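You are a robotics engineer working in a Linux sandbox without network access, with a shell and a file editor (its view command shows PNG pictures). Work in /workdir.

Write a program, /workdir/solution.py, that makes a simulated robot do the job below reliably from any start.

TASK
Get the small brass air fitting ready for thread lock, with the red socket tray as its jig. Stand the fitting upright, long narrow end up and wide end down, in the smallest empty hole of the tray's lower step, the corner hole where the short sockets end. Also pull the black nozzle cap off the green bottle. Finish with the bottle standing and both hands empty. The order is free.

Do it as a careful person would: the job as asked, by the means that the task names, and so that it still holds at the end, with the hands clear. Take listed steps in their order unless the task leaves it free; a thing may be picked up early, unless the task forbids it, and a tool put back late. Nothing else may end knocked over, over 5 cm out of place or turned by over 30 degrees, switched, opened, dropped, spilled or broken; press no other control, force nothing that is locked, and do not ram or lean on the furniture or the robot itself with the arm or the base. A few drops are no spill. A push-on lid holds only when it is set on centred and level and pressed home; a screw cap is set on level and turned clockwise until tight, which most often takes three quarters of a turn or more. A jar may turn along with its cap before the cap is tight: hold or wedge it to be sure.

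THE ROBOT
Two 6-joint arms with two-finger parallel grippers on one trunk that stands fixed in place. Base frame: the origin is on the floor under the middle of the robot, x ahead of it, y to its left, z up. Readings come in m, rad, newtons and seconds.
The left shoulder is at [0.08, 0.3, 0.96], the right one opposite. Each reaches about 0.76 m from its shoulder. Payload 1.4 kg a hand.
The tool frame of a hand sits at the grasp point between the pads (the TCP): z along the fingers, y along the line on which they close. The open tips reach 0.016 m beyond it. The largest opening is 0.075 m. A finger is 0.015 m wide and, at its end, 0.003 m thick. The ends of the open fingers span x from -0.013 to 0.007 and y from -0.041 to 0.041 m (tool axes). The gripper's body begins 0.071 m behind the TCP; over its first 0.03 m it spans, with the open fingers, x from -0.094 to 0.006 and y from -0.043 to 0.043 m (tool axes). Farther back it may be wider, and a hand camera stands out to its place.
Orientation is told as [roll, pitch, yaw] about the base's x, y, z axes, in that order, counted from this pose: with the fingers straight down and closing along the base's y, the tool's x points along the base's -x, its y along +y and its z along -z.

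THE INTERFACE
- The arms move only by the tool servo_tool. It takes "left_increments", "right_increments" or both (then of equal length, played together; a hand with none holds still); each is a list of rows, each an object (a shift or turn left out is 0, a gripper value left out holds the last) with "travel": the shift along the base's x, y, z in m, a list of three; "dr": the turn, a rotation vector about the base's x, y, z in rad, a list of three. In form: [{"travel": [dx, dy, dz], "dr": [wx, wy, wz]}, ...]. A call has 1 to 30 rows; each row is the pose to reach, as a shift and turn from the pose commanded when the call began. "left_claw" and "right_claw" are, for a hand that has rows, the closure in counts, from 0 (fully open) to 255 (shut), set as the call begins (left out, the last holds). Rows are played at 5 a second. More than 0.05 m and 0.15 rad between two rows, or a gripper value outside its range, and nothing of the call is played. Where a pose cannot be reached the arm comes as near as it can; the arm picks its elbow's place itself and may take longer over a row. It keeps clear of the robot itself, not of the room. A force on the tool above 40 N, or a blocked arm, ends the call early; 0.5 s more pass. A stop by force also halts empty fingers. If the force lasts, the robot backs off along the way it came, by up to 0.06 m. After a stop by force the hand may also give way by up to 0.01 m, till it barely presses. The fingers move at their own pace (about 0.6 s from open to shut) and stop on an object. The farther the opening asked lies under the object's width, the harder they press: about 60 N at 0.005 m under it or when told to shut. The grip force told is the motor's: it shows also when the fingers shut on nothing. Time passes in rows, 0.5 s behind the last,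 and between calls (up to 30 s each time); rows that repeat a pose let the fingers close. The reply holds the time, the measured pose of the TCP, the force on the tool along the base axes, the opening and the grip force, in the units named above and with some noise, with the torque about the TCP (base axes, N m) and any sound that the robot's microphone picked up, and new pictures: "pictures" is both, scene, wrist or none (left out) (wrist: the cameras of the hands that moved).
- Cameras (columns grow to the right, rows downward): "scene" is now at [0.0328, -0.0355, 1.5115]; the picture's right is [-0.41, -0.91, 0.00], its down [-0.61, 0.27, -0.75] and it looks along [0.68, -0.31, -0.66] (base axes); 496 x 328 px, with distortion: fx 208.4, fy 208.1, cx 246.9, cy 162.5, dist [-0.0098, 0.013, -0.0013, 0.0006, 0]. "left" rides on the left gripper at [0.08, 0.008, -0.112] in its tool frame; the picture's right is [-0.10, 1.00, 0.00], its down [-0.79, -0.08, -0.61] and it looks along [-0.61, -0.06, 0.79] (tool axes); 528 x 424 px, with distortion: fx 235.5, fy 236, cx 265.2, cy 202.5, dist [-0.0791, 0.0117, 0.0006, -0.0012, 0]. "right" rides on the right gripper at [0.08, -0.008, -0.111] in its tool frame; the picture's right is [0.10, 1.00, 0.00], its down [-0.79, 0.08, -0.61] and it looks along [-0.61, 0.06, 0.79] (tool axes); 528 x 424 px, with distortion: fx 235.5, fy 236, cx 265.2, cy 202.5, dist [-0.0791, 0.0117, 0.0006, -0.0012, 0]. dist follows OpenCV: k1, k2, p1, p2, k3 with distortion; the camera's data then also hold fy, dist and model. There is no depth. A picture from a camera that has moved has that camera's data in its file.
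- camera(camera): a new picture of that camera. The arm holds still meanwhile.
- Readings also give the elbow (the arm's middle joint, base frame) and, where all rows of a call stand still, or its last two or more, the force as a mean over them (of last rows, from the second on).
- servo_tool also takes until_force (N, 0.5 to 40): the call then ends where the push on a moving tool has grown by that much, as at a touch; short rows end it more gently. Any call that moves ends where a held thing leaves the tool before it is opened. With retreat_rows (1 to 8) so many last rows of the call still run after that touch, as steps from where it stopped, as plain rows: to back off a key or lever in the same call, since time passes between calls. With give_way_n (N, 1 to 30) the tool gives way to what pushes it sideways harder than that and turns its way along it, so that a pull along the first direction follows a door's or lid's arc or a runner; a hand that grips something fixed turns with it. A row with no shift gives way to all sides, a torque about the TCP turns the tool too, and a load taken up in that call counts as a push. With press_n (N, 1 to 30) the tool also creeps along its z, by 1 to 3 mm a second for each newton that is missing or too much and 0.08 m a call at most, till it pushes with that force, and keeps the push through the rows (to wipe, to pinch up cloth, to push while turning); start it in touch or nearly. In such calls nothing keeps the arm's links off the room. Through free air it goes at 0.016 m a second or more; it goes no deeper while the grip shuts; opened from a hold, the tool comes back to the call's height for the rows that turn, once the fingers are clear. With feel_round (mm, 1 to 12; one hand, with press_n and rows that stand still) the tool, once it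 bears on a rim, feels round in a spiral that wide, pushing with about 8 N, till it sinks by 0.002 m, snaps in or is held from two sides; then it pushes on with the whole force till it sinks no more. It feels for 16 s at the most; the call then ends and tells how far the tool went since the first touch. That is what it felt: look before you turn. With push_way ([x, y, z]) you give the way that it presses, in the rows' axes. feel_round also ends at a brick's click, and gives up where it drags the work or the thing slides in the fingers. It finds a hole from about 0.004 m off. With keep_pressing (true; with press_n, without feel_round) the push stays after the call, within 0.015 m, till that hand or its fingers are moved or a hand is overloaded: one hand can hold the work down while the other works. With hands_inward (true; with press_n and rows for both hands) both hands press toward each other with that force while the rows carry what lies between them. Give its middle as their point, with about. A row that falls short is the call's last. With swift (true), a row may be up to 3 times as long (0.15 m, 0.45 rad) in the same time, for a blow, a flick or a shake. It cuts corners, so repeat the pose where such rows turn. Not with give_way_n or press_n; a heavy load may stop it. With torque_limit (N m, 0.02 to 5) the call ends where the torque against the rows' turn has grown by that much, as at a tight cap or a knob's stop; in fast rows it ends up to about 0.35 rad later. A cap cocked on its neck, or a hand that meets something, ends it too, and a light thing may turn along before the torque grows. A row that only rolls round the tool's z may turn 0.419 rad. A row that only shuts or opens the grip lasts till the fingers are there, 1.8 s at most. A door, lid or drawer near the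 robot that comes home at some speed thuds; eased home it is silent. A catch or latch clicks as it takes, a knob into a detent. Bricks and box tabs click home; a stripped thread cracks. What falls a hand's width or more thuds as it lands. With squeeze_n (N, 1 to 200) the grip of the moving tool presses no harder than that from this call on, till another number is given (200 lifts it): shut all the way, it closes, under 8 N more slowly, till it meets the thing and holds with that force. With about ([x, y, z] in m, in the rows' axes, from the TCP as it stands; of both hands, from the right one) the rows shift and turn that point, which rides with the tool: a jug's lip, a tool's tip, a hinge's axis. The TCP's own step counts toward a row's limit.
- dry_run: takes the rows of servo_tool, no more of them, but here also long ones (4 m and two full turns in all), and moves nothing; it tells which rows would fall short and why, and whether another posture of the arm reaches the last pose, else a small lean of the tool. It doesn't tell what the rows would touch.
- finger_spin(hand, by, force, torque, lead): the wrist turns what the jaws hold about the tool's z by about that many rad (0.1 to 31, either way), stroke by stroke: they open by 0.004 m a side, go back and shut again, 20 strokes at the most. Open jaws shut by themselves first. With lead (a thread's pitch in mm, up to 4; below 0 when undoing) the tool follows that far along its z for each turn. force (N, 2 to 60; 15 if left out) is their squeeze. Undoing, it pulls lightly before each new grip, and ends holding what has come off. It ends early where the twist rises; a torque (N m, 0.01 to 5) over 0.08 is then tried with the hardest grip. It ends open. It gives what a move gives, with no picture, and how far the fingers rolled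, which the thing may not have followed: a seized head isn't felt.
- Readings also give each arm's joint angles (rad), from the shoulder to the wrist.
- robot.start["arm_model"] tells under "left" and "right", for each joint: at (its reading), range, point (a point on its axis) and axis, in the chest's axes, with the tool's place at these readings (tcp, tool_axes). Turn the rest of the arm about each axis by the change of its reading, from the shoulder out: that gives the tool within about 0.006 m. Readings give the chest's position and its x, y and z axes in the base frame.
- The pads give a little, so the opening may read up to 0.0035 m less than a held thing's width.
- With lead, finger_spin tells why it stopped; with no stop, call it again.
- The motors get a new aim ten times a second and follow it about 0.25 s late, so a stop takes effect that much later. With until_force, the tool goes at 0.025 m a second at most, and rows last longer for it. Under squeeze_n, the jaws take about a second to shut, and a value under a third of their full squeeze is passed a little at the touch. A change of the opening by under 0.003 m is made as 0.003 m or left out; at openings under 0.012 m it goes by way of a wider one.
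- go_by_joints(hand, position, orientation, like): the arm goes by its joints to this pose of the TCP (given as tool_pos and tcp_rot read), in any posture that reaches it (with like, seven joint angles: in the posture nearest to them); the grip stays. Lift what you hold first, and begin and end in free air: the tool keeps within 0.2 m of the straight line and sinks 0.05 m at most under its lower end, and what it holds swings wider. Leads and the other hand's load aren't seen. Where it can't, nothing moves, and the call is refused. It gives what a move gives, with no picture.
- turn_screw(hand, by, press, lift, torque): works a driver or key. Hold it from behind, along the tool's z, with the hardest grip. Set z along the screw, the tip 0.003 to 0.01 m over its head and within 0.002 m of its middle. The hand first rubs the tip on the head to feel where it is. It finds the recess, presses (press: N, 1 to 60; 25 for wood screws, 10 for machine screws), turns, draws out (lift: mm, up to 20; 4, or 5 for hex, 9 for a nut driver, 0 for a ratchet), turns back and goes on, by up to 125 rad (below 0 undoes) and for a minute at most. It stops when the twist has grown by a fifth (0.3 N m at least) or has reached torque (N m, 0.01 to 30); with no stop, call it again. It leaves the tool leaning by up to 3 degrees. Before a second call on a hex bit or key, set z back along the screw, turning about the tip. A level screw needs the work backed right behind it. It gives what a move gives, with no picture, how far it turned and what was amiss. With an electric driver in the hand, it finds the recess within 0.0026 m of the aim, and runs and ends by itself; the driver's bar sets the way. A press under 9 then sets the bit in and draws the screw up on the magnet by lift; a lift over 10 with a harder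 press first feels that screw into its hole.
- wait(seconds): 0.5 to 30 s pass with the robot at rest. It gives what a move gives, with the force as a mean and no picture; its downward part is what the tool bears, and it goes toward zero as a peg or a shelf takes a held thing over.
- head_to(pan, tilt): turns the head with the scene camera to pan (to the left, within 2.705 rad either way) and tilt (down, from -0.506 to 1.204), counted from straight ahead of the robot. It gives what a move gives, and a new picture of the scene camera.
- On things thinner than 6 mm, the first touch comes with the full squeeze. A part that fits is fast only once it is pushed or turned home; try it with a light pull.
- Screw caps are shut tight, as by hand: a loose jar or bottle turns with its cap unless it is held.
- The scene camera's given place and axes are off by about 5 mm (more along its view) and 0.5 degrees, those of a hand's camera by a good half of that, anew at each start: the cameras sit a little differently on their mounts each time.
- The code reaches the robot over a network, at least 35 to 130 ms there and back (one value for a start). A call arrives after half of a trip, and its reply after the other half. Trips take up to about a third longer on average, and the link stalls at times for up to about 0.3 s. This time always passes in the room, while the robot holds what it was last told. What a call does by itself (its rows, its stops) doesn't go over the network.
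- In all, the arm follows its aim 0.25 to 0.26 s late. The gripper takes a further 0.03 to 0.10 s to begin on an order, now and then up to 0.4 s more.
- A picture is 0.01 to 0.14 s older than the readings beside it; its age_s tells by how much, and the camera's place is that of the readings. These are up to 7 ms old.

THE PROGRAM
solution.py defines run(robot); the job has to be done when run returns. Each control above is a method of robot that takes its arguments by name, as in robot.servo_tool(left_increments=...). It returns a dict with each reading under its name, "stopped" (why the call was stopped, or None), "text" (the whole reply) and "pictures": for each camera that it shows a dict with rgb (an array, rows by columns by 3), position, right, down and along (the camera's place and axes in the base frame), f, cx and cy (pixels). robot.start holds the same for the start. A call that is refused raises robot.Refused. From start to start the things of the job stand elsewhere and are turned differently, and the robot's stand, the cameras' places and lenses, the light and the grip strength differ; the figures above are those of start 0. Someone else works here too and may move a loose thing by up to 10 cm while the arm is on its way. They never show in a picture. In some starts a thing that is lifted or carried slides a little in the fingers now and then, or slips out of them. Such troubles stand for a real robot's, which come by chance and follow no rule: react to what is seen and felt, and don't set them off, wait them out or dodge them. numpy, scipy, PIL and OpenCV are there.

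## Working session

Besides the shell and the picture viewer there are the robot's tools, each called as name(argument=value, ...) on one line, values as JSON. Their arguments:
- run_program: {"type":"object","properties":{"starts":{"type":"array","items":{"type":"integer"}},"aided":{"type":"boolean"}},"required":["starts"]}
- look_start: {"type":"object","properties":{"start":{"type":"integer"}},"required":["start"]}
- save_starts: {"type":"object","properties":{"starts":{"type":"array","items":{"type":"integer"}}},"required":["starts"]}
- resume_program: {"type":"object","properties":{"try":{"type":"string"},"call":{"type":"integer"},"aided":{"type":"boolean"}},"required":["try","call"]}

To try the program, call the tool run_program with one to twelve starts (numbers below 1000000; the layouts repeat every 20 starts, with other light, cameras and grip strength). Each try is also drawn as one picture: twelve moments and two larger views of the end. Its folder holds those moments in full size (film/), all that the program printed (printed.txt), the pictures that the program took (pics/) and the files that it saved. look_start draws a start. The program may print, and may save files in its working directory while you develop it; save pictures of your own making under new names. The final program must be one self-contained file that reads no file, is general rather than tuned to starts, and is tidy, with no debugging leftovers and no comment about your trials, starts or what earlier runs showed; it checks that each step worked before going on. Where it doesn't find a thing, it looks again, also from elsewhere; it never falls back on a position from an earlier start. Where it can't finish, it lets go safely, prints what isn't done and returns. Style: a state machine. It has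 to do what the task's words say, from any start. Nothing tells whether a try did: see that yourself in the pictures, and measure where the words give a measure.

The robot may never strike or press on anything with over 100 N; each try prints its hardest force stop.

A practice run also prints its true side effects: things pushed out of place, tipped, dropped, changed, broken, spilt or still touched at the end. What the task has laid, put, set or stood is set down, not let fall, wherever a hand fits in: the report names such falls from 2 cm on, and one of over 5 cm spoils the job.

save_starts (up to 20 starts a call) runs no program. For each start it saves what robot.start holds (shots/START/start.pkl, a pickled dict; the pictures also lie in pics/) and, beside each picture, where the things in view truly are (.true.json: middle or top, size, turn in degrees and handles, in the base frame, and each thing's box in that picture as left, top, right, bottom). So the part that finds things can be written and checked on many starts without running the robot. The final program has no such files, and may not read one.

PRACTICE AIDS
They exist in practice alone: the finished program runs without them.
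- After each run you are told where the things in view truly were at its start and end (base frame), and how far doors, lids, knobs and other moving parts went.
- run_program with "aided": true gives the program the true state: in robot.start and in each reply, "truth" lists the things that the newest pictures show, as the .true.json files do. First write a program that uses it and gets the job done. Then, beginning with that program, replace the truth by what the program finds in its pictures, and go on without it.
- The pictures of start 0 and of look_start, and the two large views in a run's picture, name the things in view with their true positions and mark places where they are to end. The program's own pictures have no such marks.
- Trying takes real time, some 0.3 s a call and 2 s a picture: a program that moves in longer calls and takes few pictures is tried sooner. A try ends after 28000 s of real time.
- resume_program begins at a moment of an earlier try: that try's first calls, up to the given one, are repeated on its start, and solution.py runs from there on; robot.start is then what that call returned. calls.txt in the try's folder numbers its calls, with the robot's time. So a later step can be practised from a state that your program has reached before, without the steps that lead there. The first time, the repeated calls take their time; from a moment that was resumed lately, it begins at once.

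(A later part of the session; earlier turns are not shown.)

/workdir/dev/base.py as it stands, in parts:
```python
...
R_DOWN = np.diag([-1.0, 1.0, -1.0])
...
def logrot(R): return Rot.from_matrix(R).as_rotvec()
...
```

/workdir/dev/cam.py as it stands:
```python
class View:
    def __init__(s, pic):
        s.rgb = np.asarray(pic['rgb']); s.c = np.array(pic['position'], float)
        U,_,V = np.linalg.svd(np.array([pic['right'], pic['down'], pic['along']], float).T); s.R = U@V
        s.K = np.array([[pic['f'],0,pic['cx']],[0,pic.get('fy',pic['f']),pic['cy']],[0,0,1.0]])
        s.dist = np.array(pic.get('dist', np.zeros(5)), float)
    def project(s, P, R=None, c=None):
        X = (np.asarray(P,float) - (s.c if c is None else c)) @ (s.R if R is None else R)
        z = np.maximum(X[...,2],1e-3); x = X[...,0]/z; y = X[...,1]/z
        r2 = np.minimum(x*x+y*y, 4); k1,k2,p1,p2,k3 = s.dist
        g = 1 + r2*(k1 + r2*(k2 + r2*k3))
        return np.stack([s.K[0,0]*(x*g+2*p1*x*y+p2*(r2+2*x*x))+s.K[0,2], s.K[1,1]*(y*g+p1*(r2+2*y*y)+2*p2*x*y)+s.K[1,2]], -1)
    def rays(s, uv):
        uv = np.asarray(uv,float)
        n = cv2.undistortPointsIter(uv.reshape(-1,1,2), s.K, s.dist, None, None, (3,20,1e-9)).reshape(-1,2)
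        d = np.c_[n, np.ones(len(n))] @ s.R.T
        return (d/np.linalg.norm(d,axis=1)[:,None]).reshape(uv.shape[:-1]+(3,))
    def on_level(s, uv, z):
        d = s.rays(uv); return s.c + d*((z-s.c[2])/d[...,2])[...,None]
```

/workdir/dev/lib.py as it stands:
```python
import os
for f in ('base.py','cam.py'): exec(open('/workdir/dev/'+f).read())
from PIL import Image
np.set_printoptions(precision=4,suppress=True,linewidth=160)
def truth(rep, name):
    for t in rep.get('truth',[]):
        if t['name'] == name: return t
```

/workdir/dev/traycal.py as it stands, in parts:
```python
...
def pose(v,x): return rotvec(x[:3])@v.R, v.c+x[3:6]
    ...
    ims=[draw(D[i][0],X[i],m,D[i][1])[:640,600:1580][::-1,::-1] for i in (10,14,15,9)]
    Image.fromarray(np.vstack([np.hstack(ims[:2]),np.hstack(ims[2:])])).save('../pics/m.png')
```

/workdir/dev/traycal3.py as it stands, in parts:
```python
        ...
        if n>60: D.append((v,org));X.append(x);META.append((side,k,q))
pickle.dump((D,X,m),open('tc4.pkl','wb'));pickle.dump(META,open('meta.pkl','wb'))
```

View /workdir/pics/m.png

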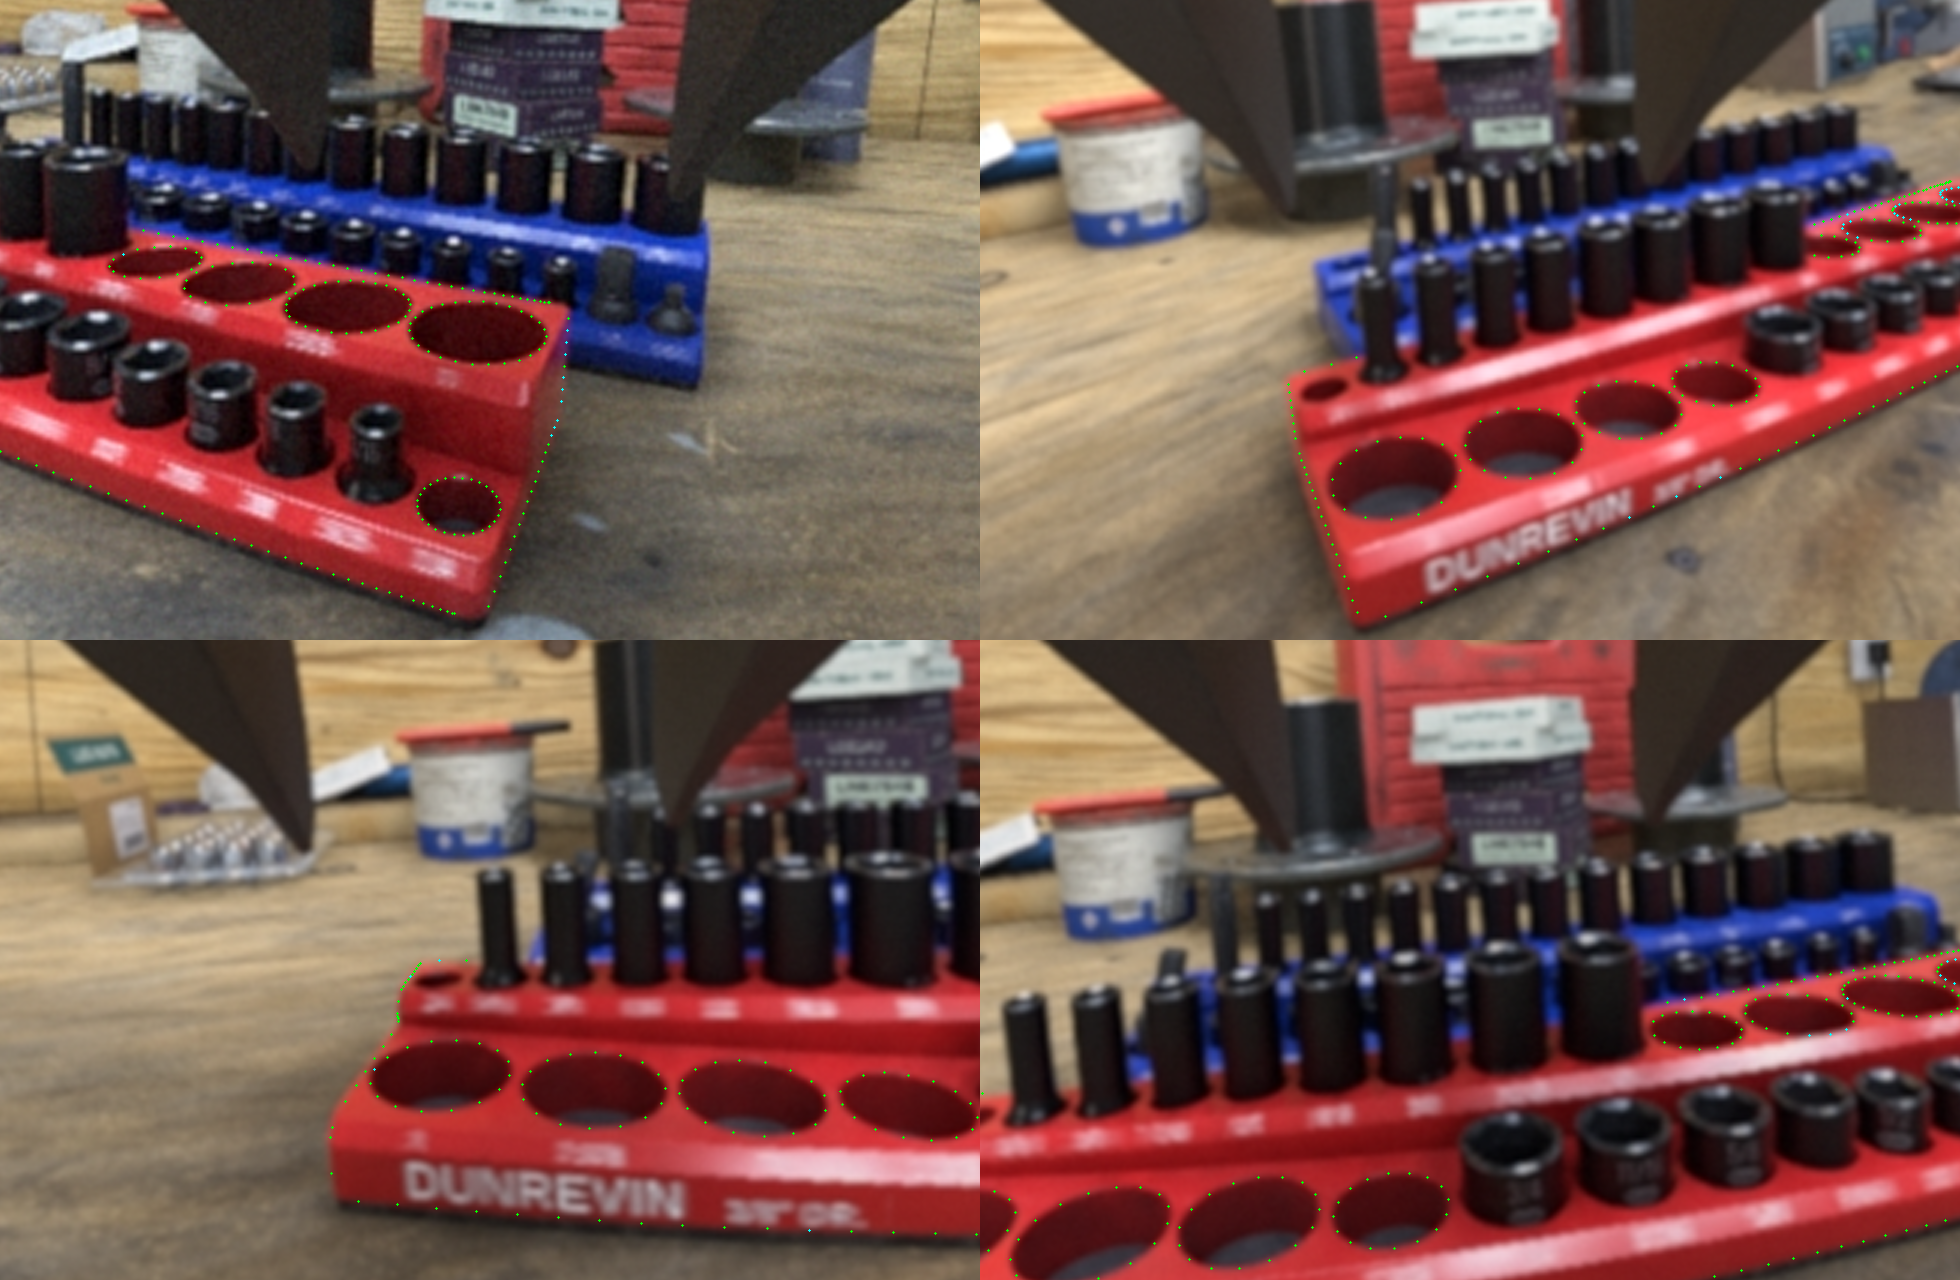

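```bash
cd /workdir/dev; cat > prof.py <<'EOF'
from traycal import *
D,X,m=pickle.load(open('tc5.pkl','rb'));META=pickle.load(open('meta.pkl','rb'))
def rect(i,p,w,z0,z1,res,grid):
    v=D[i][0];R,c=pose(v,X[i]);d=np.r_[np.array(p)-c[:2],0];dist=np.linalg.norm(d);d/=dist;s=np.cross(d,[0,0,1])
    xs=np.arange(-w,w,res);zs=np.arange(z1,z0,-res)
    P=np.r_[p,0.9]+xs[None,:,None]*s+zs[:,None,None]*np.array([0,0,1])
    uv=v.project(P,R,c).astype(np.float32);im=cv2.remap(v.rgb,uv[...,0],uv[...,1],cv2.INTER_CUBIC)
    im=np.uint8(255*(im/255)**0.7)
    for z in np.arange(0,z1,grid):
        y=int((z1-z)/res);im[y,::6]=(0,255,255);cv2.putText(im,'%d'%round(z*1e3),(0,y),0,0.4,(255,255,255))
    for x in np.arange(-8,9)*grid:
        if abs(x)<w: im[::6,int((x+w)/res)]=(0,255,255)
    cv2.putText(im,'%d el%.0f az%.0f'%(i,np.degrees(np.arctan2(c[2]-0.9-z1/2,dist)),np.degrees(np.arctan2(d[1],d[0]))),(30,12),0,0.45,(255,255,255))
    return im
a=[rect(i,(0.509,-0.212),0.012,-0.006,0.034,0.00008,0.005) for i in (2,3,7)]+[rect(i,(0.531,-0.161),0.012,-0.006,0.034,0.00008,0.005) for i in (23,25,26)]
b=[rect(i,(0.452,0.001),0.036,-0.005,0.175,0.00024,0.01) for i in (5,15,33,34,35,36)]
Image.fromarray(np.vstack([np.hstack(a)[:,:1800],np.hstack(b)[:,:1800]])).save('../pics/m.png')
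EOF
python3 prof.py
```

```text
(no output)
```

View /workdir/pics/m.png

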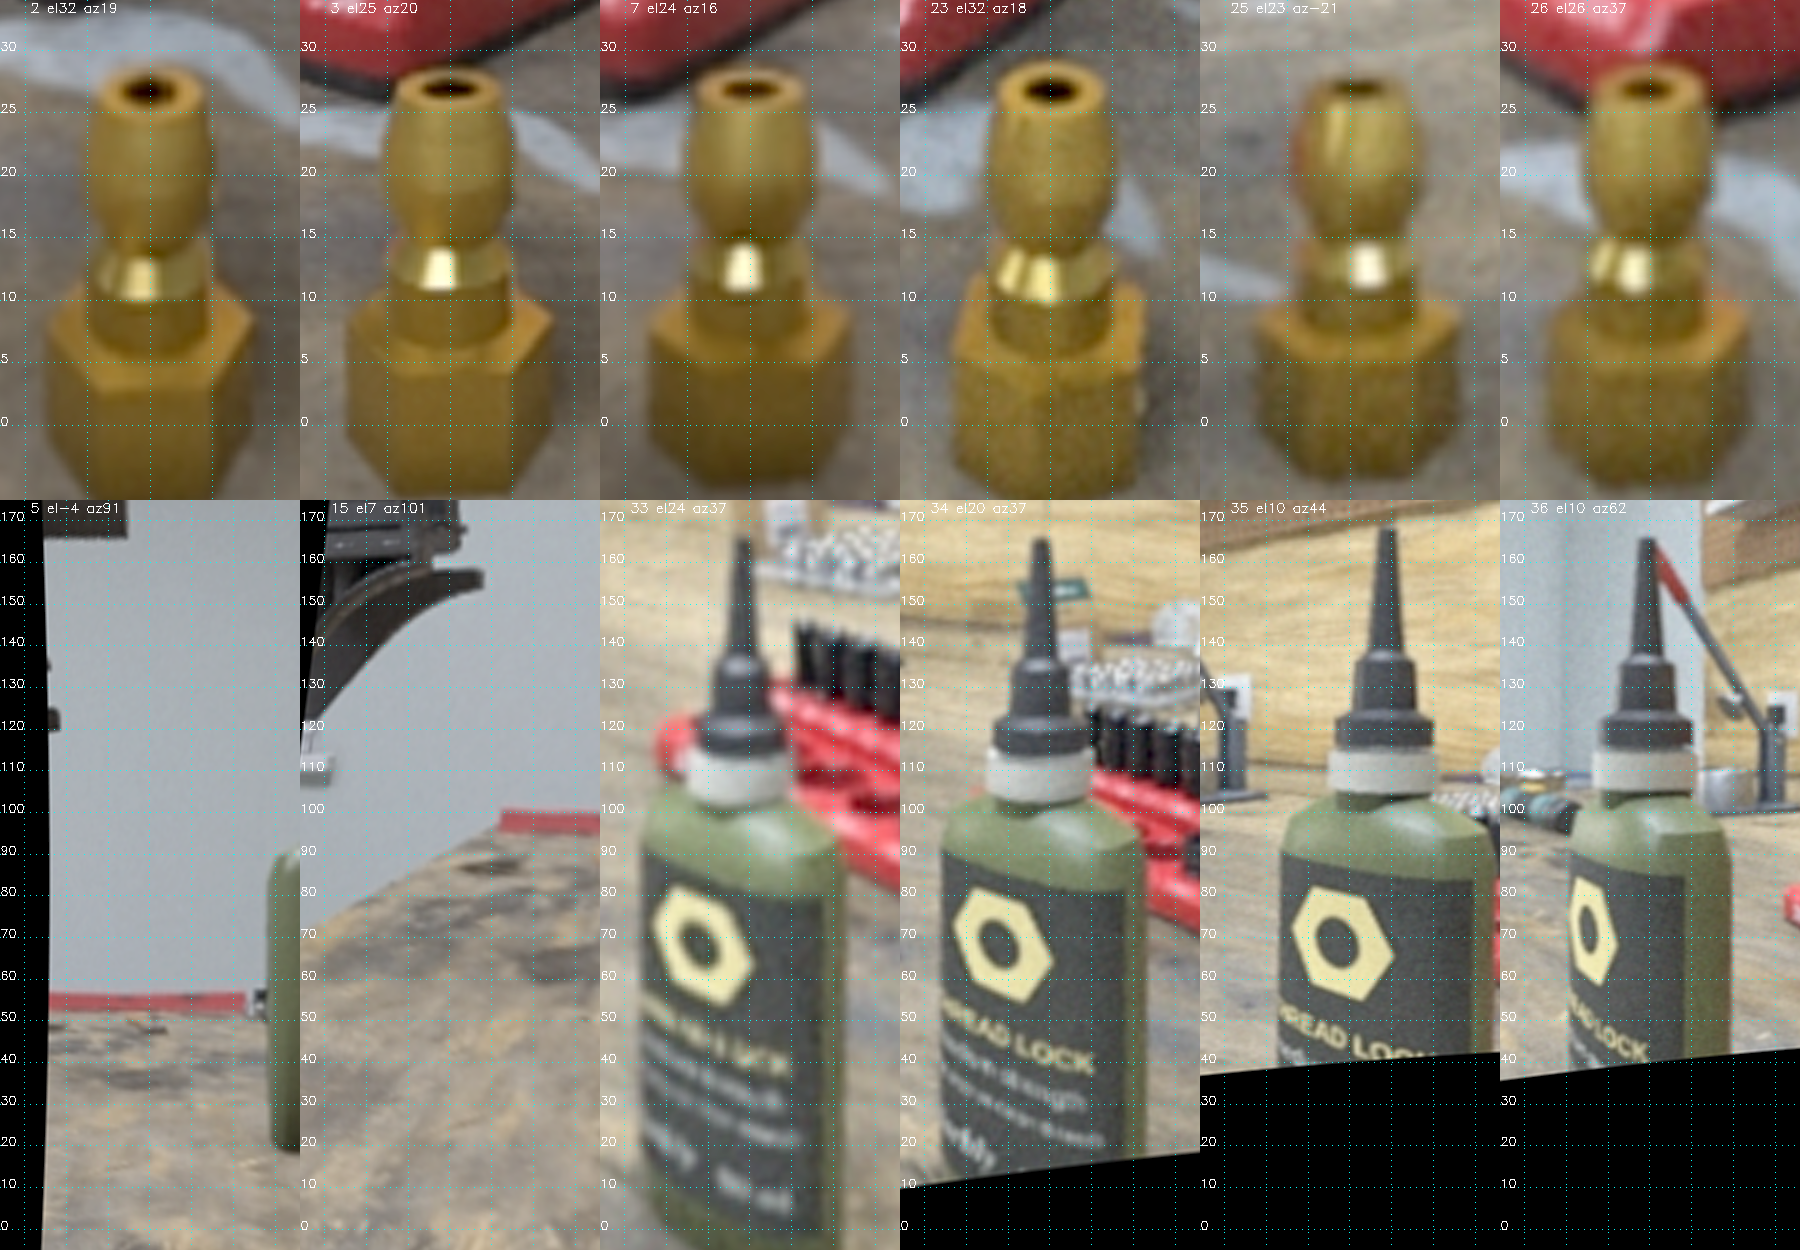

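```bash
cd /workdir/dev
cat > fing.py <<'EOF'
from lib import *
from scipy import ndimage as ndi
# mean picture of the fingers, rectified on tool planes
res=0.0002
out=[]
for side in ('left','right'):
    ims=[]
    for s in range(20):
        st=pickle.load(open(f'../shots/{s}/start.pkl','rb')); v=View(st['pictures'][side])
        p=np.array(st[side+'_tool_pos']);R=Rot.from_euler('xyz',st[side+'_tcp_rot']).as_matrix()@R_DOWN
        g=v.rgb.astype(np.float32).max(2)
        row=[]
        for sg in (-1,1):
            x,z=np.meshgrid(np.arange(-0.04,0.02,res),np.arange(-0.04,0.03,res))
            uv=v.project(np.stack([x,0*x+sg*0.0375,z],-1)@R.T+p).astype(np.float32); row.append(cv2.remap(g,uv[...,0],uv[...,1],1))
            y,z=np.meshgrid(np.arange(0.02,0.07,res),np.arange(-0.04,0.03,res))
            uv=v.project(np.stack([0*y+0.004,sg*y,z],-1)@R.T+p).astype(np.float32); row.append(cv2.remap(g,uv[...,0],uv[...,1],1))
        ims.append(np.hstack(row))
        if s==0: print(side,(v.c-p)@R,R.T@v.R)
    im=np.median(ims,0); im=np.dstack([np.uint8(np.clip(im*1.5,0,255))]*3)
    im[::50,::4]=(255,0,0); im[::4,::50]=(255,0,0); im[200,::2]=(0,255,0)
    for o in (200,750): im[::2,o]=(0,255,0)
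    out.append(cv2.resize(im,None,fx=1.6,fy=1.6))
Image.fromarray(np.vstack(out)).save('../pics/m.png')
EOF
python3 fing.py
```

```text
left [ 0.0789  0.0068 -0.1112] [[-0.0961 -0.787  -0.6095]
 [ 0.9954 -0.0766 -0.058 ]
 [-0.001  -0.6122  0.7907]]
right [ 0.0798 -0.0086 -0.1116] [[ 0.0974 -0.787  -0.6092]
 [ 0.9952  0.0771  0.0595]
 [ 0.0002 -0.6121  0.7907]]
```

View /workdir/pics/m.png

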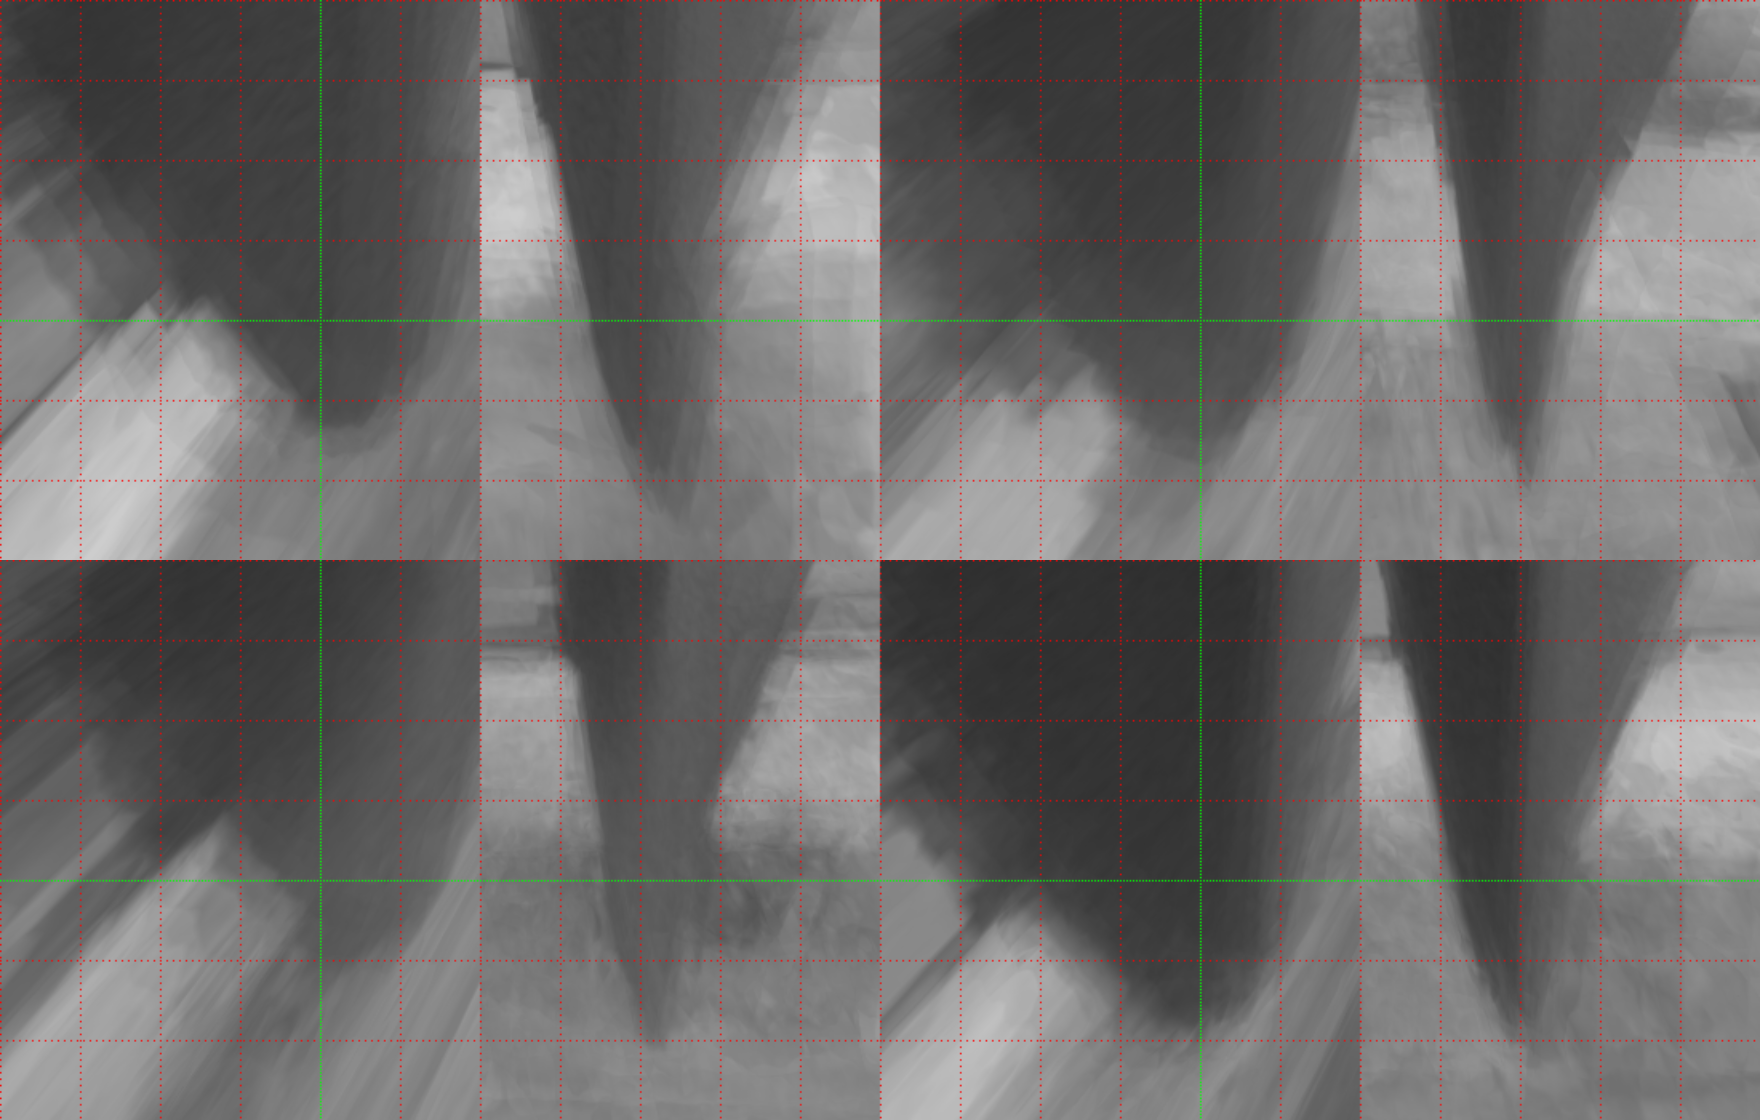

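```bash
cd /workdir/dev; cat > fing2.py <<'EOF'
from lib import *
from scipy import ndimage as ndi
def mount(r,side):
    v=View(r['pictures'][side]);p=np.array(r[side+'_tool_pos']);R=Rot.from_euler('xyz',r[side+'_tcp_rot']).as_matrix()@R_DOWN
    return v,(v.c-p)@R,R.T@v.R
M=np.array([mount(pickle.load(open(f'../shots/{s}/start.pkl','rb')),'right')[1] for s in range(20)])*1e3
print(M.mean(0),M.std(0))
L=pickle.load(open('../runs/003_start10/log.pkl','rb'))
M=np.array([mount(r,'right')[1] for r in L if 'right' in r.get('pictures',{})])*1e3
print(M.mean(0),M.std(0))
M=np.array([np.degrees(logrot(mount(r,'right')[2]@mount(L[0],'right')[2].T)) for r in L if 'right' in r.get('pictures',{})])
print(M.mean(0),M.std(0))
# clean silhouettes: the fingers stay put over many pictures
out=[]
for run,side in (('003_start10','right'),('006_start3','right'),('006_start3','left')):
    L=pickle.load(open(f'../runs/{run}/log.pkl','rb'))
    G=np.array([r['pictures'][side]['rgb'].max(2) for r in L[:-5] if side in r.get('pictures',{})],float)
    g=np.percentile(G,70,axis=0)
    out.append(cv2.resize(np.uint8(g[150:300,90:440]),None,fx=3,fy=3,interpolation=cv2.INTER_CUBIC))
    np.save(f'sil_{run}_{side}.npy',g)
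Image.fromarray(np.vstack(out)).save('../pics/m.png')
EOF
python3 fing2.py
```

```text
[  80.1702   -8.0607 -111.6204] [0.5498 0.6539 0.1305]
[  80.4441   -7.5283 -112.0319] [0.1986 0.2195 0.2167]
[0.054  0.0037 0.0394] [0.0506 0.0309 0.0313]
```

```bash
mkdir -p /workdir/dev/src && cd /workdir/dev/src && cat > a_geometry.py <<'EOF'
"""Stand the brass air fitting in the red tray's corner hole and uncap the green bottle.

The arms' readings are some degrees off, so every thing is located by matching the outline of
its shape in the hand cameras' pictures. One Kalman filter holds the poses of the things along
with the arms' joint offsets, and a state machine does the job on top of it.
"""
import cv2
import numpy as np
from scipy import ndimage
from scipy.spatial.transform import Rotation

MM = 1e-3
DEG = np.pi / 180
BENCH_Z = 0.9
UP = np.array([0.0, 0.0, 1.0])
FINGERS_DOWN = np.diag([-1.0, 1.0, -1.0])
FULL_OPENING = 75 * MM


# ---------------------------------------------------------------- geometry

def rotation(vector):
    return cv2.Rodrigues(np.asarray(vector, float))[0]


def rotation_vector(matrix):
    return Rotation.from_matrix(matrix).as_rotvec()


def orthonormal(matrix):
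    u, _, vt = np.linalg.svd(np.asarray(matrix, float))
    return u @ vt


def unit(v):
    return v / (np.linalg.norm(v, axis=-1, keepdims=True) + 1e-12)


def heading(angle):
    return np.array([np.cos(angle), np.sin(angle), 0.0])


def wrapped(angle, period=2 * np.pi):
    return (angle + period / 2) % period - period / 2


def tool_axes(tilt, azimuth):
    """Jaws closing level, fingers leaning by `tilt` from straight down toward `azimuth`."""
    return rotation(azimuth * UP) @ rotation([0, -tilt, 0]) @ FINGERS_DOWN


class Pose:
    """A rigid transform: `a * b` chains two, `a(points)` maps points."""

    def __init__(self, origin=(0, 0, 0), axes=np.eye(3)):
        self.origin = np.array(origin, float)
        self.axes = axes

    def __call__(self, points):
        return np.asarray(points) @ self.axes.T + self.origin

    def __mul__(self, other):
        return Pose(self(other.origin), self.axes @ other.axes)

    def inverse(self):
        return Pose(-self.origin @ self.axes, self.axes.T)

    def shifted(self, by):
        return Pose(self.origin + by, self.axes)

    def toward(self, other, share):
        turn = rotation_vector(other.axes @ self.axes.T)
        return Pose(self.origin + share * (other.origin - self.origin), rotation(share * turn) @ self.axes)


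class Arm:
    """The kinematics of one arm, from the robot's own model of it."""

    JOINTS = [0, 1, 3, 4, 5, 6]
    STRAIGHTEST_ELBOW = 0.45
    RANGE_MARGIN = 0.06
    TURN_WEIGHT = 0.2

    def __init__(self, start, side):
        model = start["arm_model"][side]
        chest = np.array(start["chest position"])
        self.rest = np.array(model["at"])[self.JOINTS]
        self.low, self.high = np.array(model["range"])[self.JOINTS].T + [[self.RANGE_MARGIN], [-self.RANGE_MARGIN]]
        self.low[2] = self.STRAIGHTEST_ELBOW
        self.points = np.array(model["point"])[self.JOINTS] + chest
        self.directions = unit(np.array(model["axis"])[self.JOINTS])
        self.tool = Pose(np.array(model["tcp"]) + chest, orthonormal(np.array(model["tool_axes"]).T))

    def chain(self, joints):
        """The tool's pose, and a point on each joint's axis and that axis' direction."""
        moved, points, directions = Pose(), [], []
        for point, direction, change in zip(self.points, self.directions, joints - self.rest):
            points.append(moved(point))
            directions.append(moved.axes @ direction)
            turn = rotation(direction * change)
            moved = moved * Pose(point - turn @ point, turn)
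        return moved * self.tool, np.array(points), np.array(directions)

    def forward(self, joints):
        return self.chain(joints)[0]

    def inverse(self, goal, joints):
        """The joints that come nearest to `goal` from `joints`, and whether they reach it."""
        for _ in range(40):
            tool, points, directions = self.chain(joints)
            turn = cv2.Rodrigues(goal.axes @ tool.axes.T)[0].ravel()
            miss = np.r_[goal.origin - tool.origin, self.TURN_WEIGHT * turn]
            if np.linalg.norm(miss) < 0.01 * MM:
                break
            jacobian = np.r_[np.cross(directions, tool.origin - points).T, self.TURN_WEIGHT * directions.T]
            step = jacobian.T @ np.linalg.solve(jacobian @ jacobian.T + 1e-4 * np.eye(6), miss)
            joints = np.clip(joints + step * min(1, 0.4 / np.abs(step).max()), self.low, self.high)
        return joints, np.linalg.norm(miss) < 0.5 * MM

    def azimuth_to(self, point):
        return np.arctan2(*(point - self.points[0])[1::-1])


EOF
cat > b_shapes.py <<'EOF'
# ---------------------------------------------------------------- shapes

def ring(radius, z, centre=(0, 0), corners=20):
    angle = np.linspace(0, 2 * np.pi, corners, endpoint=False)
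    return np.c_[centre[0] + radius * np.cos(angle), centre[1] + radius * np.sin(angle), np.full(corners, z)] * MM


def turned(*profile, **options):
    """The corners of a convex solid of revolution, from (radius, height) pairs in mm."""
    return np.vstack([ring(radius, z, **options) for radius, z in profile])


def slab(*profile):
    """The corners of a convex solid with rounded oblong sections, from (half length, half width, height) in mm."""
    angle = np.linspace(0, 2 * np.pi, 28, endpoint=False)
    x, y = (np.sign(v) * np.abs(v) ** 0.55 for v in (np.cos(angle), np.sin(angle)))
    return np.vstack([np.c_[a * x, b * y, np.full(len(angle), z)] for a, b, z in profile]) * MM


class Shape:
    """Convex `parts` that make the outline, `rims` of holes in level faces, and `clutter` that hides some of both."""

    def __init__(self, parts, rims=(), clutter=()):
        self.parts, self.rims, self.clutter = list(parts), list(rims), list(clutter)
        self.corners = np.vstack(self.parts)
        self.middle = (self.corners.min(0) + self.corners.max(0)) / 2


def tray_shape():
    """Origin on the bench under the corner hole, x from the lower step to the upper, y along the rows."""
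    def prism(near, far):
        return np.array([(x, -11.6, z) for x, z in near] + [(x, 351.4, z) for x, z in far]) * MM

    lower = prism([(-17.2, 4.0), (-17.2, 10.3), (-12.8, 15.3), (63.2, 15.3), (63.2, 4.0)],
                  [(-16.2, 4.5), (-16.2, 17.3), (-11.8, 22.3), (68.2, 22.3), (68.2, 4.5)])
    upper = prism([(15.3, 4.0), (15.3, 33.7), (17.7, 38.6), (63.2, 38.6), (63.2, 4.0)],
                  [(38.6, 4.5), (38.6, 26.3), (41.0, 31.2), (68.2, 31.2), (68.2, 4.5)])
    holes = [(0, 0, 9.25, 15.3), (5.6, 219.7, 14.2, 19.7), (8.1, 254.1, 16.8, 20.4), (9.0, 291.7, 17.7, 21.1),
             (11.9, 331.4, 18.4, 21.9), (38.3, 8.9, 18.35, 38.2), (39.1, 48.1, 17.6, 37.4),
             (40.2, 85.9, 16.3, 36.6), (42.8, 120.5, 14.0, 35.9)]
    short = [(0, 21, 8.5), (0, 42, 8.5), (0, 63, 8.5), (1, 84, 9.5), (3, 107, 10.5), (4, 131, 11.5),
             (5, 159, 12.5), (5, 188, 13)]
    deep = [(45, 151, 13.5), (46, 179, 12.5), (47, 207, 11.5), (48, 232, 10.5), (50, 256, 9.5), (52, 278, 8.5),
            (53, 299, 8.5), (54, 320, 8)]
    sockets = [turned((r + 1, low), (r + 1, high), centre=(x, y), corners=10)
               for row, low, high in ((short, 16, 33), (deep, 33, 67)) for x, y, r in row]
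    return Shape([lower, upper], [ring(r, z, (x, y), 28) for x, y, r, z in holes], sockets)


def finger_shape(opening):
    """The ends of both fingers in the tool frame, with the rest of the gripper as clutter."""
    def pair(*corners):
        corners = np.array(corners) * MM + [0, opening / 2, 0]
        return [corners, corners * [1, -1, 1]]

    tip = [(-3, 0, 16), (3, 0, 16), (-3, 3, 16), (3, 3, 16)]
    knee = [(-17, 0, -5), (5, 0, -5), (-17, 3, -5), (5, 7.5, -5)]
    root = [(-34, 0, -30), (5, 0, -30), (-34, 3, -30), (5, 17.5, -30)]
    base = [(-80, -1, -70), (8, -1, -70), (-80, 25, -70), (8, 30, -55), (-35, -2, -27), (7, 22, -27)]
    body = np.array([(x, y, z) for x in (-94, 8) for y in (-45, 45) for z in (-64, -80)]) * MM
    return Shape(pair(*tip, *knee) + pair(*knee, *root), clutter=pair(*base) + [body])


TRAY = tray_shape()
HOLE_RIM_Z = 15.3 * MM
HOLE_FLOOR_Z = 4 * MM

FITTING = Shape([turned((7.5, 0), (7.5, 8.3), corners=6),
                 turned((4.5, 8), (4.5, 13), (3.5, 15.5)),
                 turned((3.5, 15), (4.5, 17.5), (4.9, 21), (4.6, 24.5), (3.9, 27))])
FITTING_GRIP = np.array([0, 0, 21]) * MM

BOTTLE_BODY = [slab((25, 12, 0), (27.5, 14.5, 4), (27.5, 14.5, 88), (24, 13.5, 96), (12, 10, 102)),
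               turned((10, 101), (10, 106)), turned((12.3, 106), (12.3, 114.5))]
CAP = Shape([turned((11, 0), (11, 7), (7, 9.5)), turned((7.2, 8), (6.8, 20), (4, 22)), turned((4, 21), (2.1, 50))])
CAP_SEAT = np.array([0, 0, 114]) * MM
BOTTLE = Shape(BOTTLE_BODY + [part + CAP_SEAT for part in CAP.parts])


EOF
cat > c_vision.py <<'EOF'
# ---------------------------------------------------------------- pictures

class Picture:
    """A picture and its lens. Points are given in the camera's frame."""

    def __init__(self, data):
        self.rgb = np.asarray(data["rgb"], np.float32)
        self.read_pose = Pose(data["position"], orthonormal(np.array([data["right"], data["down"], data["along"]]).T))
        self.focal = np.array([data["f"], data.get("fy", data["f"])])
        self.centre = np.array([data["cx"], data["cy"]])
        self.distortion = data.get("dist", np.zeros(5))
        self.size = np.array(self.rgb.shape[1::-1])

    def project(self, points):
        x, y = np.moveaxis(pinhole(points), -1, 0)
        k1, k2, p1, p2, k3 = self.distortion
        r2 = np.minimum(x * x + y * y, 3.0)
        radial = 1 + r2 * (k1 + r2 * (k2 + r2 * k3))
        bent = [x * radial + 2 * p1 * x * y + p2 * (r2 + 2 * x * x), y * radial + p1 * (r2 + 2 * y * y) + 2 * p2 * x * y]
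        return np.stack(bent, -1) * self.focal + self.centre

    def shows(self, points, border=3):
        pixels = self.project(points)
        ahead = np.linalg.norm(pinhole(points), axis=-1) < 1.7
        return ahead & (pixels >= border).all(-1) & (pixels < self.size - border).all(-1)


def pinhole(points):
    return points[..., :2] / np.maximum(points[..., 2:], 5 * MM)


def sampled(image, pixels):
    """The image's values at an array of (column, row) places."""
    flat = np.clip(pixels, -1e4, 1e4).reshape(-1, pixels.shape[-2], 2).astype(np.float32)
    values = cv2.remap(image, flat, None, cv2.INTER_LINEAR, borderMode=cv2.BORDER_REPLICATE)
    return values.reshape(pixels.shape[:-1] + image.shape[2:])


def ramp(value, low, high):
    return np.clip((value - low) / (high - low), 0, 1).astype(np.float32)


def red_look(rgb):
    """Each look gives how much a pixel looks like its thing (0 to 1), and a channel that drops at the outline."""
    r, g, b = cv2.split(rgb)
    return ramp((r - np.maximum(g, b)) / (r + 15), 0.3, 0.5) * ramp((g - b) / (r + 15), 0.3, 0.15), r - g


def brass_look(rgb):
    r, g, b = cv2.split(rgb)
    return ramp((g - b) / (g + 15), 0.3, 0.5) * ramp(g / (r + 1), 0.55, 0.65) * ramp(g / (r + 1), 1.02, 0.94), g - 1.4 * b


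def dark_look(rgb):
    brightness = rgb.max(2)
    return ramp(brightness, 130, 70), -brightness


def bottle_look(rgb):
    r, g, b = cv2.split(rgb)
    return ramp((g - r) / (g + r + 20), -0.05, 0.0), np.dstack([0.3 * (r + g + b) / 3, g - r, 0.5 * (g - b)])


def hull(points):
    """The indices of the points that make the outline, in one sense of turning."""
    return cv2.convexHull(pinhole(points).astype(np.float32), returnPoints=False).ravel()


def covered(points, solid, margin):
    """Whether the points are seen within a convex solid's outline, widened by `margin` (rad)."""
    corners = pinhole(solid[hull(solid)])
    along = unit(np.roll(corners, -1, 0) - corners)
    offset = pinhole(points)[:, None] - corners
    return (offset[..., 0] * along[:, 1] - offset[..., 1] * along[:, 0] < margin).all(1)


def outline(picture, shape, pose, hiding, spacing):
    """Points on the visible outline of a shape at `pose` (camera frame), and their outward normals in the picture."""
    pixel = 1 / picture.focal[0]
    parts = [pose(part) for part in shape.parts]
    loops = [(part[hull(part)], 1, parts[:i] + parts[i + 1:]) for i, part in enumerate(parts)]
    loops += [(rim[hull(rim)], -1, []) for rim in map(pose, shape.rims) if rim[0] @ pose.axes[:, 2] < 0]
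    points, tangents = [], []
    for loop, sense, others in loops:
        loop = np.vstack([loop, loop[:1]])
        reach = np.r_[0, np.cumsum(np.linalg.norm(np.diff(pinhole(loop), axis=0), axis=1))]
        marks = np.arange(0.5 * spacing * pixel, reach[-1], spacing * pixel)[:2000]
        side = np.searchsorted(reach, marks) - 1
        share = (marks - reach[side]) / (reach[side + 1] - reach[side])
        near, far = loop[side], loop[side + 1]
        share = share * near[:, 2] / (share * near[:, 2] + (1 - share) * far[:, 2])
        found = near + share[:, None] * (far - near)
        keep = picture.shows(found)
        for other in others:
            keep &= ~covered(found, other, -0.05 * pixel)
        points.append(found[keep])
        tangents.append(sense * unit(far - near)[keep])
    points, tangents = np.vstack(points), np.vstack(tangents)
    keep = np.ones(len(points), bool)
    for solid in list(map(pose, shape.clutter)) + list(hiding):
        if picture.shows(solid, -100).any():
            keep &= ~covered(points, solid, 1.5 * pixel)
    points, tangents = points[keep], tangents[keep]
    along = unit(picture.project(points + 0.1 * MM * tangents) - picture.project(points))
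    return points, along[:, ::-1] * [1, -1]


def find_edges(likeness, channel, pixels, normals, reach):
    """How far along its normal the edge lies from each pixel, and where there is one."""
    steps = np.arange(-reach - 1, reach + 1.01, 0.25)
    profile = sampled(channel, pixels[:, None] + normals[:, None] * steps[:, None])
    drop, steps = profile[:, :-8] - profile[:, 8:], steps[4:-4]
    if drop.ndim == 3:
        drop = np.linalg.norm(drop, axis=2)
    best = np.argmax(drop * np.exp(-0.5 * (steps / reach) ** 2), axis=1)
    peak = drop[np.arange(len(best)), best]
    weight = np.maximum(drop - 0.5 * peak[:, None], 0) * (np.abs(steps - steps[best][:, None]) < 1.6)
    offset = (weight * steps).sum(1) / (weight.sum(1) + 1e-9)
    inside = sampled(likeness, pixels + normals * (offset[:, None] - 1.75))
    return offset, (peak > 12) & (inside > 0.3) & (best > 0) & (best < len(steps) - 1)


def silhouette(picture, solids):
    mask = np.zeros(picture.rgb.shape[:2], np.uint8)
    for solid in solids:
        loop = solid[hull(solid)]
        fine = np.linspace(loop, np.roll(loop, -1, 0), 6, endpoint=False, axis=1).reshape(-1, 3)
        cv2.fillPoly(mask, [np.int32(np.clip(picture.project(fine), -3000, 3000) * 16)], 1, shift=4)
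    return mask.astype(np.float32)


def best_shift(picture, likeness, solids, hiding, reach):
    """The shift in pixels that lays the solids' silhouette best over the likeness."""
    mask = silhouette(picture, solids)
    surround = cv2.dilate(mask, np.ones((11, 11))) - mask
    template = mask - 0.7 * surround
    seen = (likeness - 0.3) * (1 - silhouette(picture, hiding))
    score = cv2.matchTemplate(np.pad(seen, reach), template, cv2.TM_CCORR)
    return np.array(np.unravel_index(score.argmax(), score.shape))[::-1] - reach


EOF
cat > d_filter.py <<'EOF'
# ---------------------------------------------------------------- what is where

class Belief:
    """A Kalman filter. Hands and things each own a slice of its state."""

    def __init__(self):
        self.mean = np.zeros(0)
        self.covariance = np.zeros((0, 0))

    def allot(self, spread):
        indices = np.arange(len(spread)) + len(self.mean)
        self.mean = np.pad(self.mean, (0, len(spread)))
        self.covariance = np.pad(self.covariance, (0, len(spread)))
        self.loosen(indices, spread)
        return indices

    def loosen(self, indices, spread):
        self.covariance[indices, indices] += np.square(spread) + 1e-14

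    def reset(self, indices, spread):
        self.mean[indices] = 0
        self.covariance[indices] = self.covariance[:, indices] = 0
        self.loosen(indices, spread)

    def accept(self, match):
        prior = self.covariance[np.ix_(match.indices, match.indices)]
        gain = np.linalg.solve(prior, self.covariance[match.indices]).T
        self.mean += gain @ (match.mean - self.mean)[match.indices]
        self.covariance -= gain @ (prior - match.covariance) @ gain.T


class Thing:
    """A shape whose pose is estimated: on the bench, or in the tool frame of its holder."""

    def __init__(self, belief, shape, look, spacing):
        self.belief, self.shape, self.look, self.spacing = belief, shape, look, spacing
        self.indices = belief.allot(np.zeros(6))
        self.anchor, self.holder = None, None

    def put(self, pose, shift_spread, turn_spread, holder=None):
        self.anchor, self.holder = pose, holder
        self.belief.reset(self.indices, np.r_[shift_spread, turn_spread])

    def stand(self, x, y, yaw, spread, yaw_spread):
        self.put(Pose([x, y, BENCH_Z], rotation(yaw * UP)), [spread, spread, 0], [0, 0, yaw_spread])

    def local_pose(self, mean):
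        change = mean[self.indices]
        return Pose(self.anchor.origin + change[:3], rotation(change[3:]) @ self.anchor.axes)

    def pose_for(self, mean):
        return self.holder.pose_for(mean) * self.local_pose(mean) if self.holder else self.local_pose(mean)

    @property
    def pose(self):
        return self.pose_for(self.belief.mean)

    @property
    def yaw(self):
        return np.arctan2(*self.pose.axes[1::-1, 0])

    def solids(self):
        return [self.pose(part) for part in self.shape.parts + self.shape.clutter]


class Match:
    """The state that best lays a thing's outline on the edges in one picture."""

    EDGE_NOISE = 1.0
    BLUR_SPREAD = 0.5

    def __init__(self, camera, picture, thing, hiding=(), search=0, reaches=(5, 4, 3, 2.5, 2, 2)):
        belief = thing.belief
        self.indices = np.r_[camera.indices, thing.indices]
        self.mean, self.blur = belief.mean.copy(), 0.0
        self.prior_mean = belief.mean[self.indices]
        self.prior = np.linalg.inv(belief.covariance[np.ix_(self.indices, self.indices)])
        self.relative = lambda mean: camera.eye_for(mean, picture).inverse() * thing.pose_for(mean)
        self.picture, self.support, self.count = picture, 0.0, 0
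        eye = camera.eye_for(self.mean, picture).inverse()
        hiding = [eye(solid) for solid in hiding]
        likeness, channel = thing.look(picture.rgb)
        for reach in ([None] if search else []) + list(reaches):
            pose = self.relative(self.mean)
            points, normals = outline(picture, thing.shape, pose, hiding, thing.spacing)
            if len(points) < 10:
                self.support, self.count = 0.0, 0
                return
            pixels = picture.project(points)
            if reach is None:
                shift = best_shift(picture, likeness, map(pose, thing.shape.parts), hiding, search)
                offset, found, reach = normals @ shift, np.ones(len(points), bool), 40
            else:
                offset, found = find_edges(likeness, channel, pixels, normals, reach)
            edges = pixels + normals * offset[:, None]
            miss = self.solve(pose.inverse()(points)[found], normals[found], edges[found], reach / 3)
            self.count = int((np.abs(miss) < 0.8).sum())
            self.support = self.count / len(points)

    def solve(self, points, normals, edges, tolerance):
        def misses(mean):
            return ((self.picture.project(self.relative(mean)(points)) - edges) * normals).sum(1)

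        nudge = 1e-6
        start, first = self.mean[self.indices].copy(), misses(self.mean)
        slopes = [(misses(self.mean + nudge * row) - first) / nudge for row in np.eye(len(self.mean))[self.indices]]
        jacobian = np.c_[np.transpose(slopes), np.ones(len(points))]
        prior = np.pad(self.prior, (0, 1))
        prior[-1, -1] = self.BLUR_SPREAD ** -2
        pull = prior @ np.r_[self.prior_mean - start, 0]
        step = np.r_[np.zeros(len(start)), self.blur]
        for _ in range(5):
            weight = 1 / (1 + ((first + jacobian @ step) / tolerance) ** 2) / max(self.EDGE_NOISE, tolerance) ** 2
            covariance = np.linalg.inv(prior + jacobian.T @ (weight[:, None] * jacobian))
            step = covariance @ (pull - jacobian.T @ (weight * first))
        self.mean[self.indices] = start + step[:-1]
        self.blur, self.covariance = step[-1], covariance[:-1, :-1]
        return first + jacobian @ step


EOF
cd .. && cat > core.py <<'EOF'
import glob,pickle
for f in sorted(glob.glob('/workdir/dev/src/*.py')): exec(compile(open(f).read(),f,'exec'))
from PIL import Image
np.set_printoptions(precision=4,suppress=True,linewidth=170)
def overlay(picture,items,box=None,z=3,flip=True):
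    """items: (shape,pose in camera frame,hiding,look or None)"""
    im=cv2.resize(np.uint8(picture.rgb),None,fx=z,fy=z,interpolation=cv2.INTER_CUBIC)
    for shape,pose,hiding,look in items:
        P,N=outline(picture,shape,pose,hiding,2.5)
        if not len(P): continue
        px=picture.project(P); ok=np.ones(len(P),bool)
        if look:
            off,ok=find_edges(*look(picture.rgb),px,N,2); ok&=np.abs(off)<1.1
        for p,o in zip(px,ok): cv2.circle(im,tuple(np.int32(((p+.5)*z-.5).round())),1,(0,255,0) if o else (0,255,255),-1)
    if box is not None:
        b=np.int32(np.array(box)*z); im=np.pad(im,((600,600),(600,600),(0,0)))[b[1]+600:b[3]+600,b[0]+600:b[2]+600]
    return im[::-1,::-1].copy() if flip else im
def sheet(ims,cols,out='/workdir/pics/m.png'):
    h=max(i.shape[0] for i in ims);w=max(i.shape[1] for i in ims)
    M=np.zeros((h*((len(ims)+cols-1)//cols),w*cols,3),np.uint8)
    for k,i in enumerate(ims): M[k//cols*h:k//cols*h+i.shape[0],k%cols*w:k%cols*w+i.shape[1]]=i
    Image.fromarray(M).save(out)
def label(im,t): cv2.putText(im,t,(3,14),0,0.5,(255,255,0),1); return im
def truth(rep,name):
    for t in rep.get('truth',[]):
        if t['name']==name: return t
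def read_pose(r,side): return Pose(r[side+'_tool_pos'],Rotation.from_euler('xyz',r[side+'_tcp_rot']).as_matrix()@FINGERS_DOWN)
EOF
cat > fing3.py <<'EOF'
from core import *
class Cam:
    indices=np.zeros(0,int)
    def eye_for(s,mean,pic): return pic.read_pose
ims=[];R=[]
for s in range(20):
  st=pickle.load(open(f'../shots/{s}/start.pkl','rb'))
  for side in ('left','right'):
    b=Belief(); f=Thing(b,finger_shape(0.075),dark_look,2); pic=Picture(st['pictures'][side])
    f.put(read_pose(st,side),[4*MM]*3,[0,0,0])
    m=Match(Cam(),pic,f,reaches=(9,7,5,4,3,2,2)); b.accept(m)
    d=b.mean[:3]@pic.read_pose.axes*1e3; R.append(np.r_[d,m.support,m.blur])
    if s<4: ims.append(label(overlay(pic,[(f.shape,pic.read_pose.inverse()*f.pose,[],dark_look)],(130,150,400,260),3),str(R[-1].round(1))))
R=np.array(R);print(R[::2].mean(0),R[::2].std(0),R[1::2].mean(0),R[1::2].std(0),np.sort(R[:,3])[:8])
sheet(ims,2)
EOF
python3 fing3.py
```

```text
[-0.3522  0.3094  0.8441  0.6356  0.5047] [2.0367 2.6017 2.8199 0.1249 0.1537] [-1.1594 -0.0351  1.0057  0.5521  0.3102] [1.8305 1.5    2.1432 0.1032 0.2043] [0.4012 0.4037 0.4207 0.4417 0.4424 0.4509 0.4518 0.4601]
```

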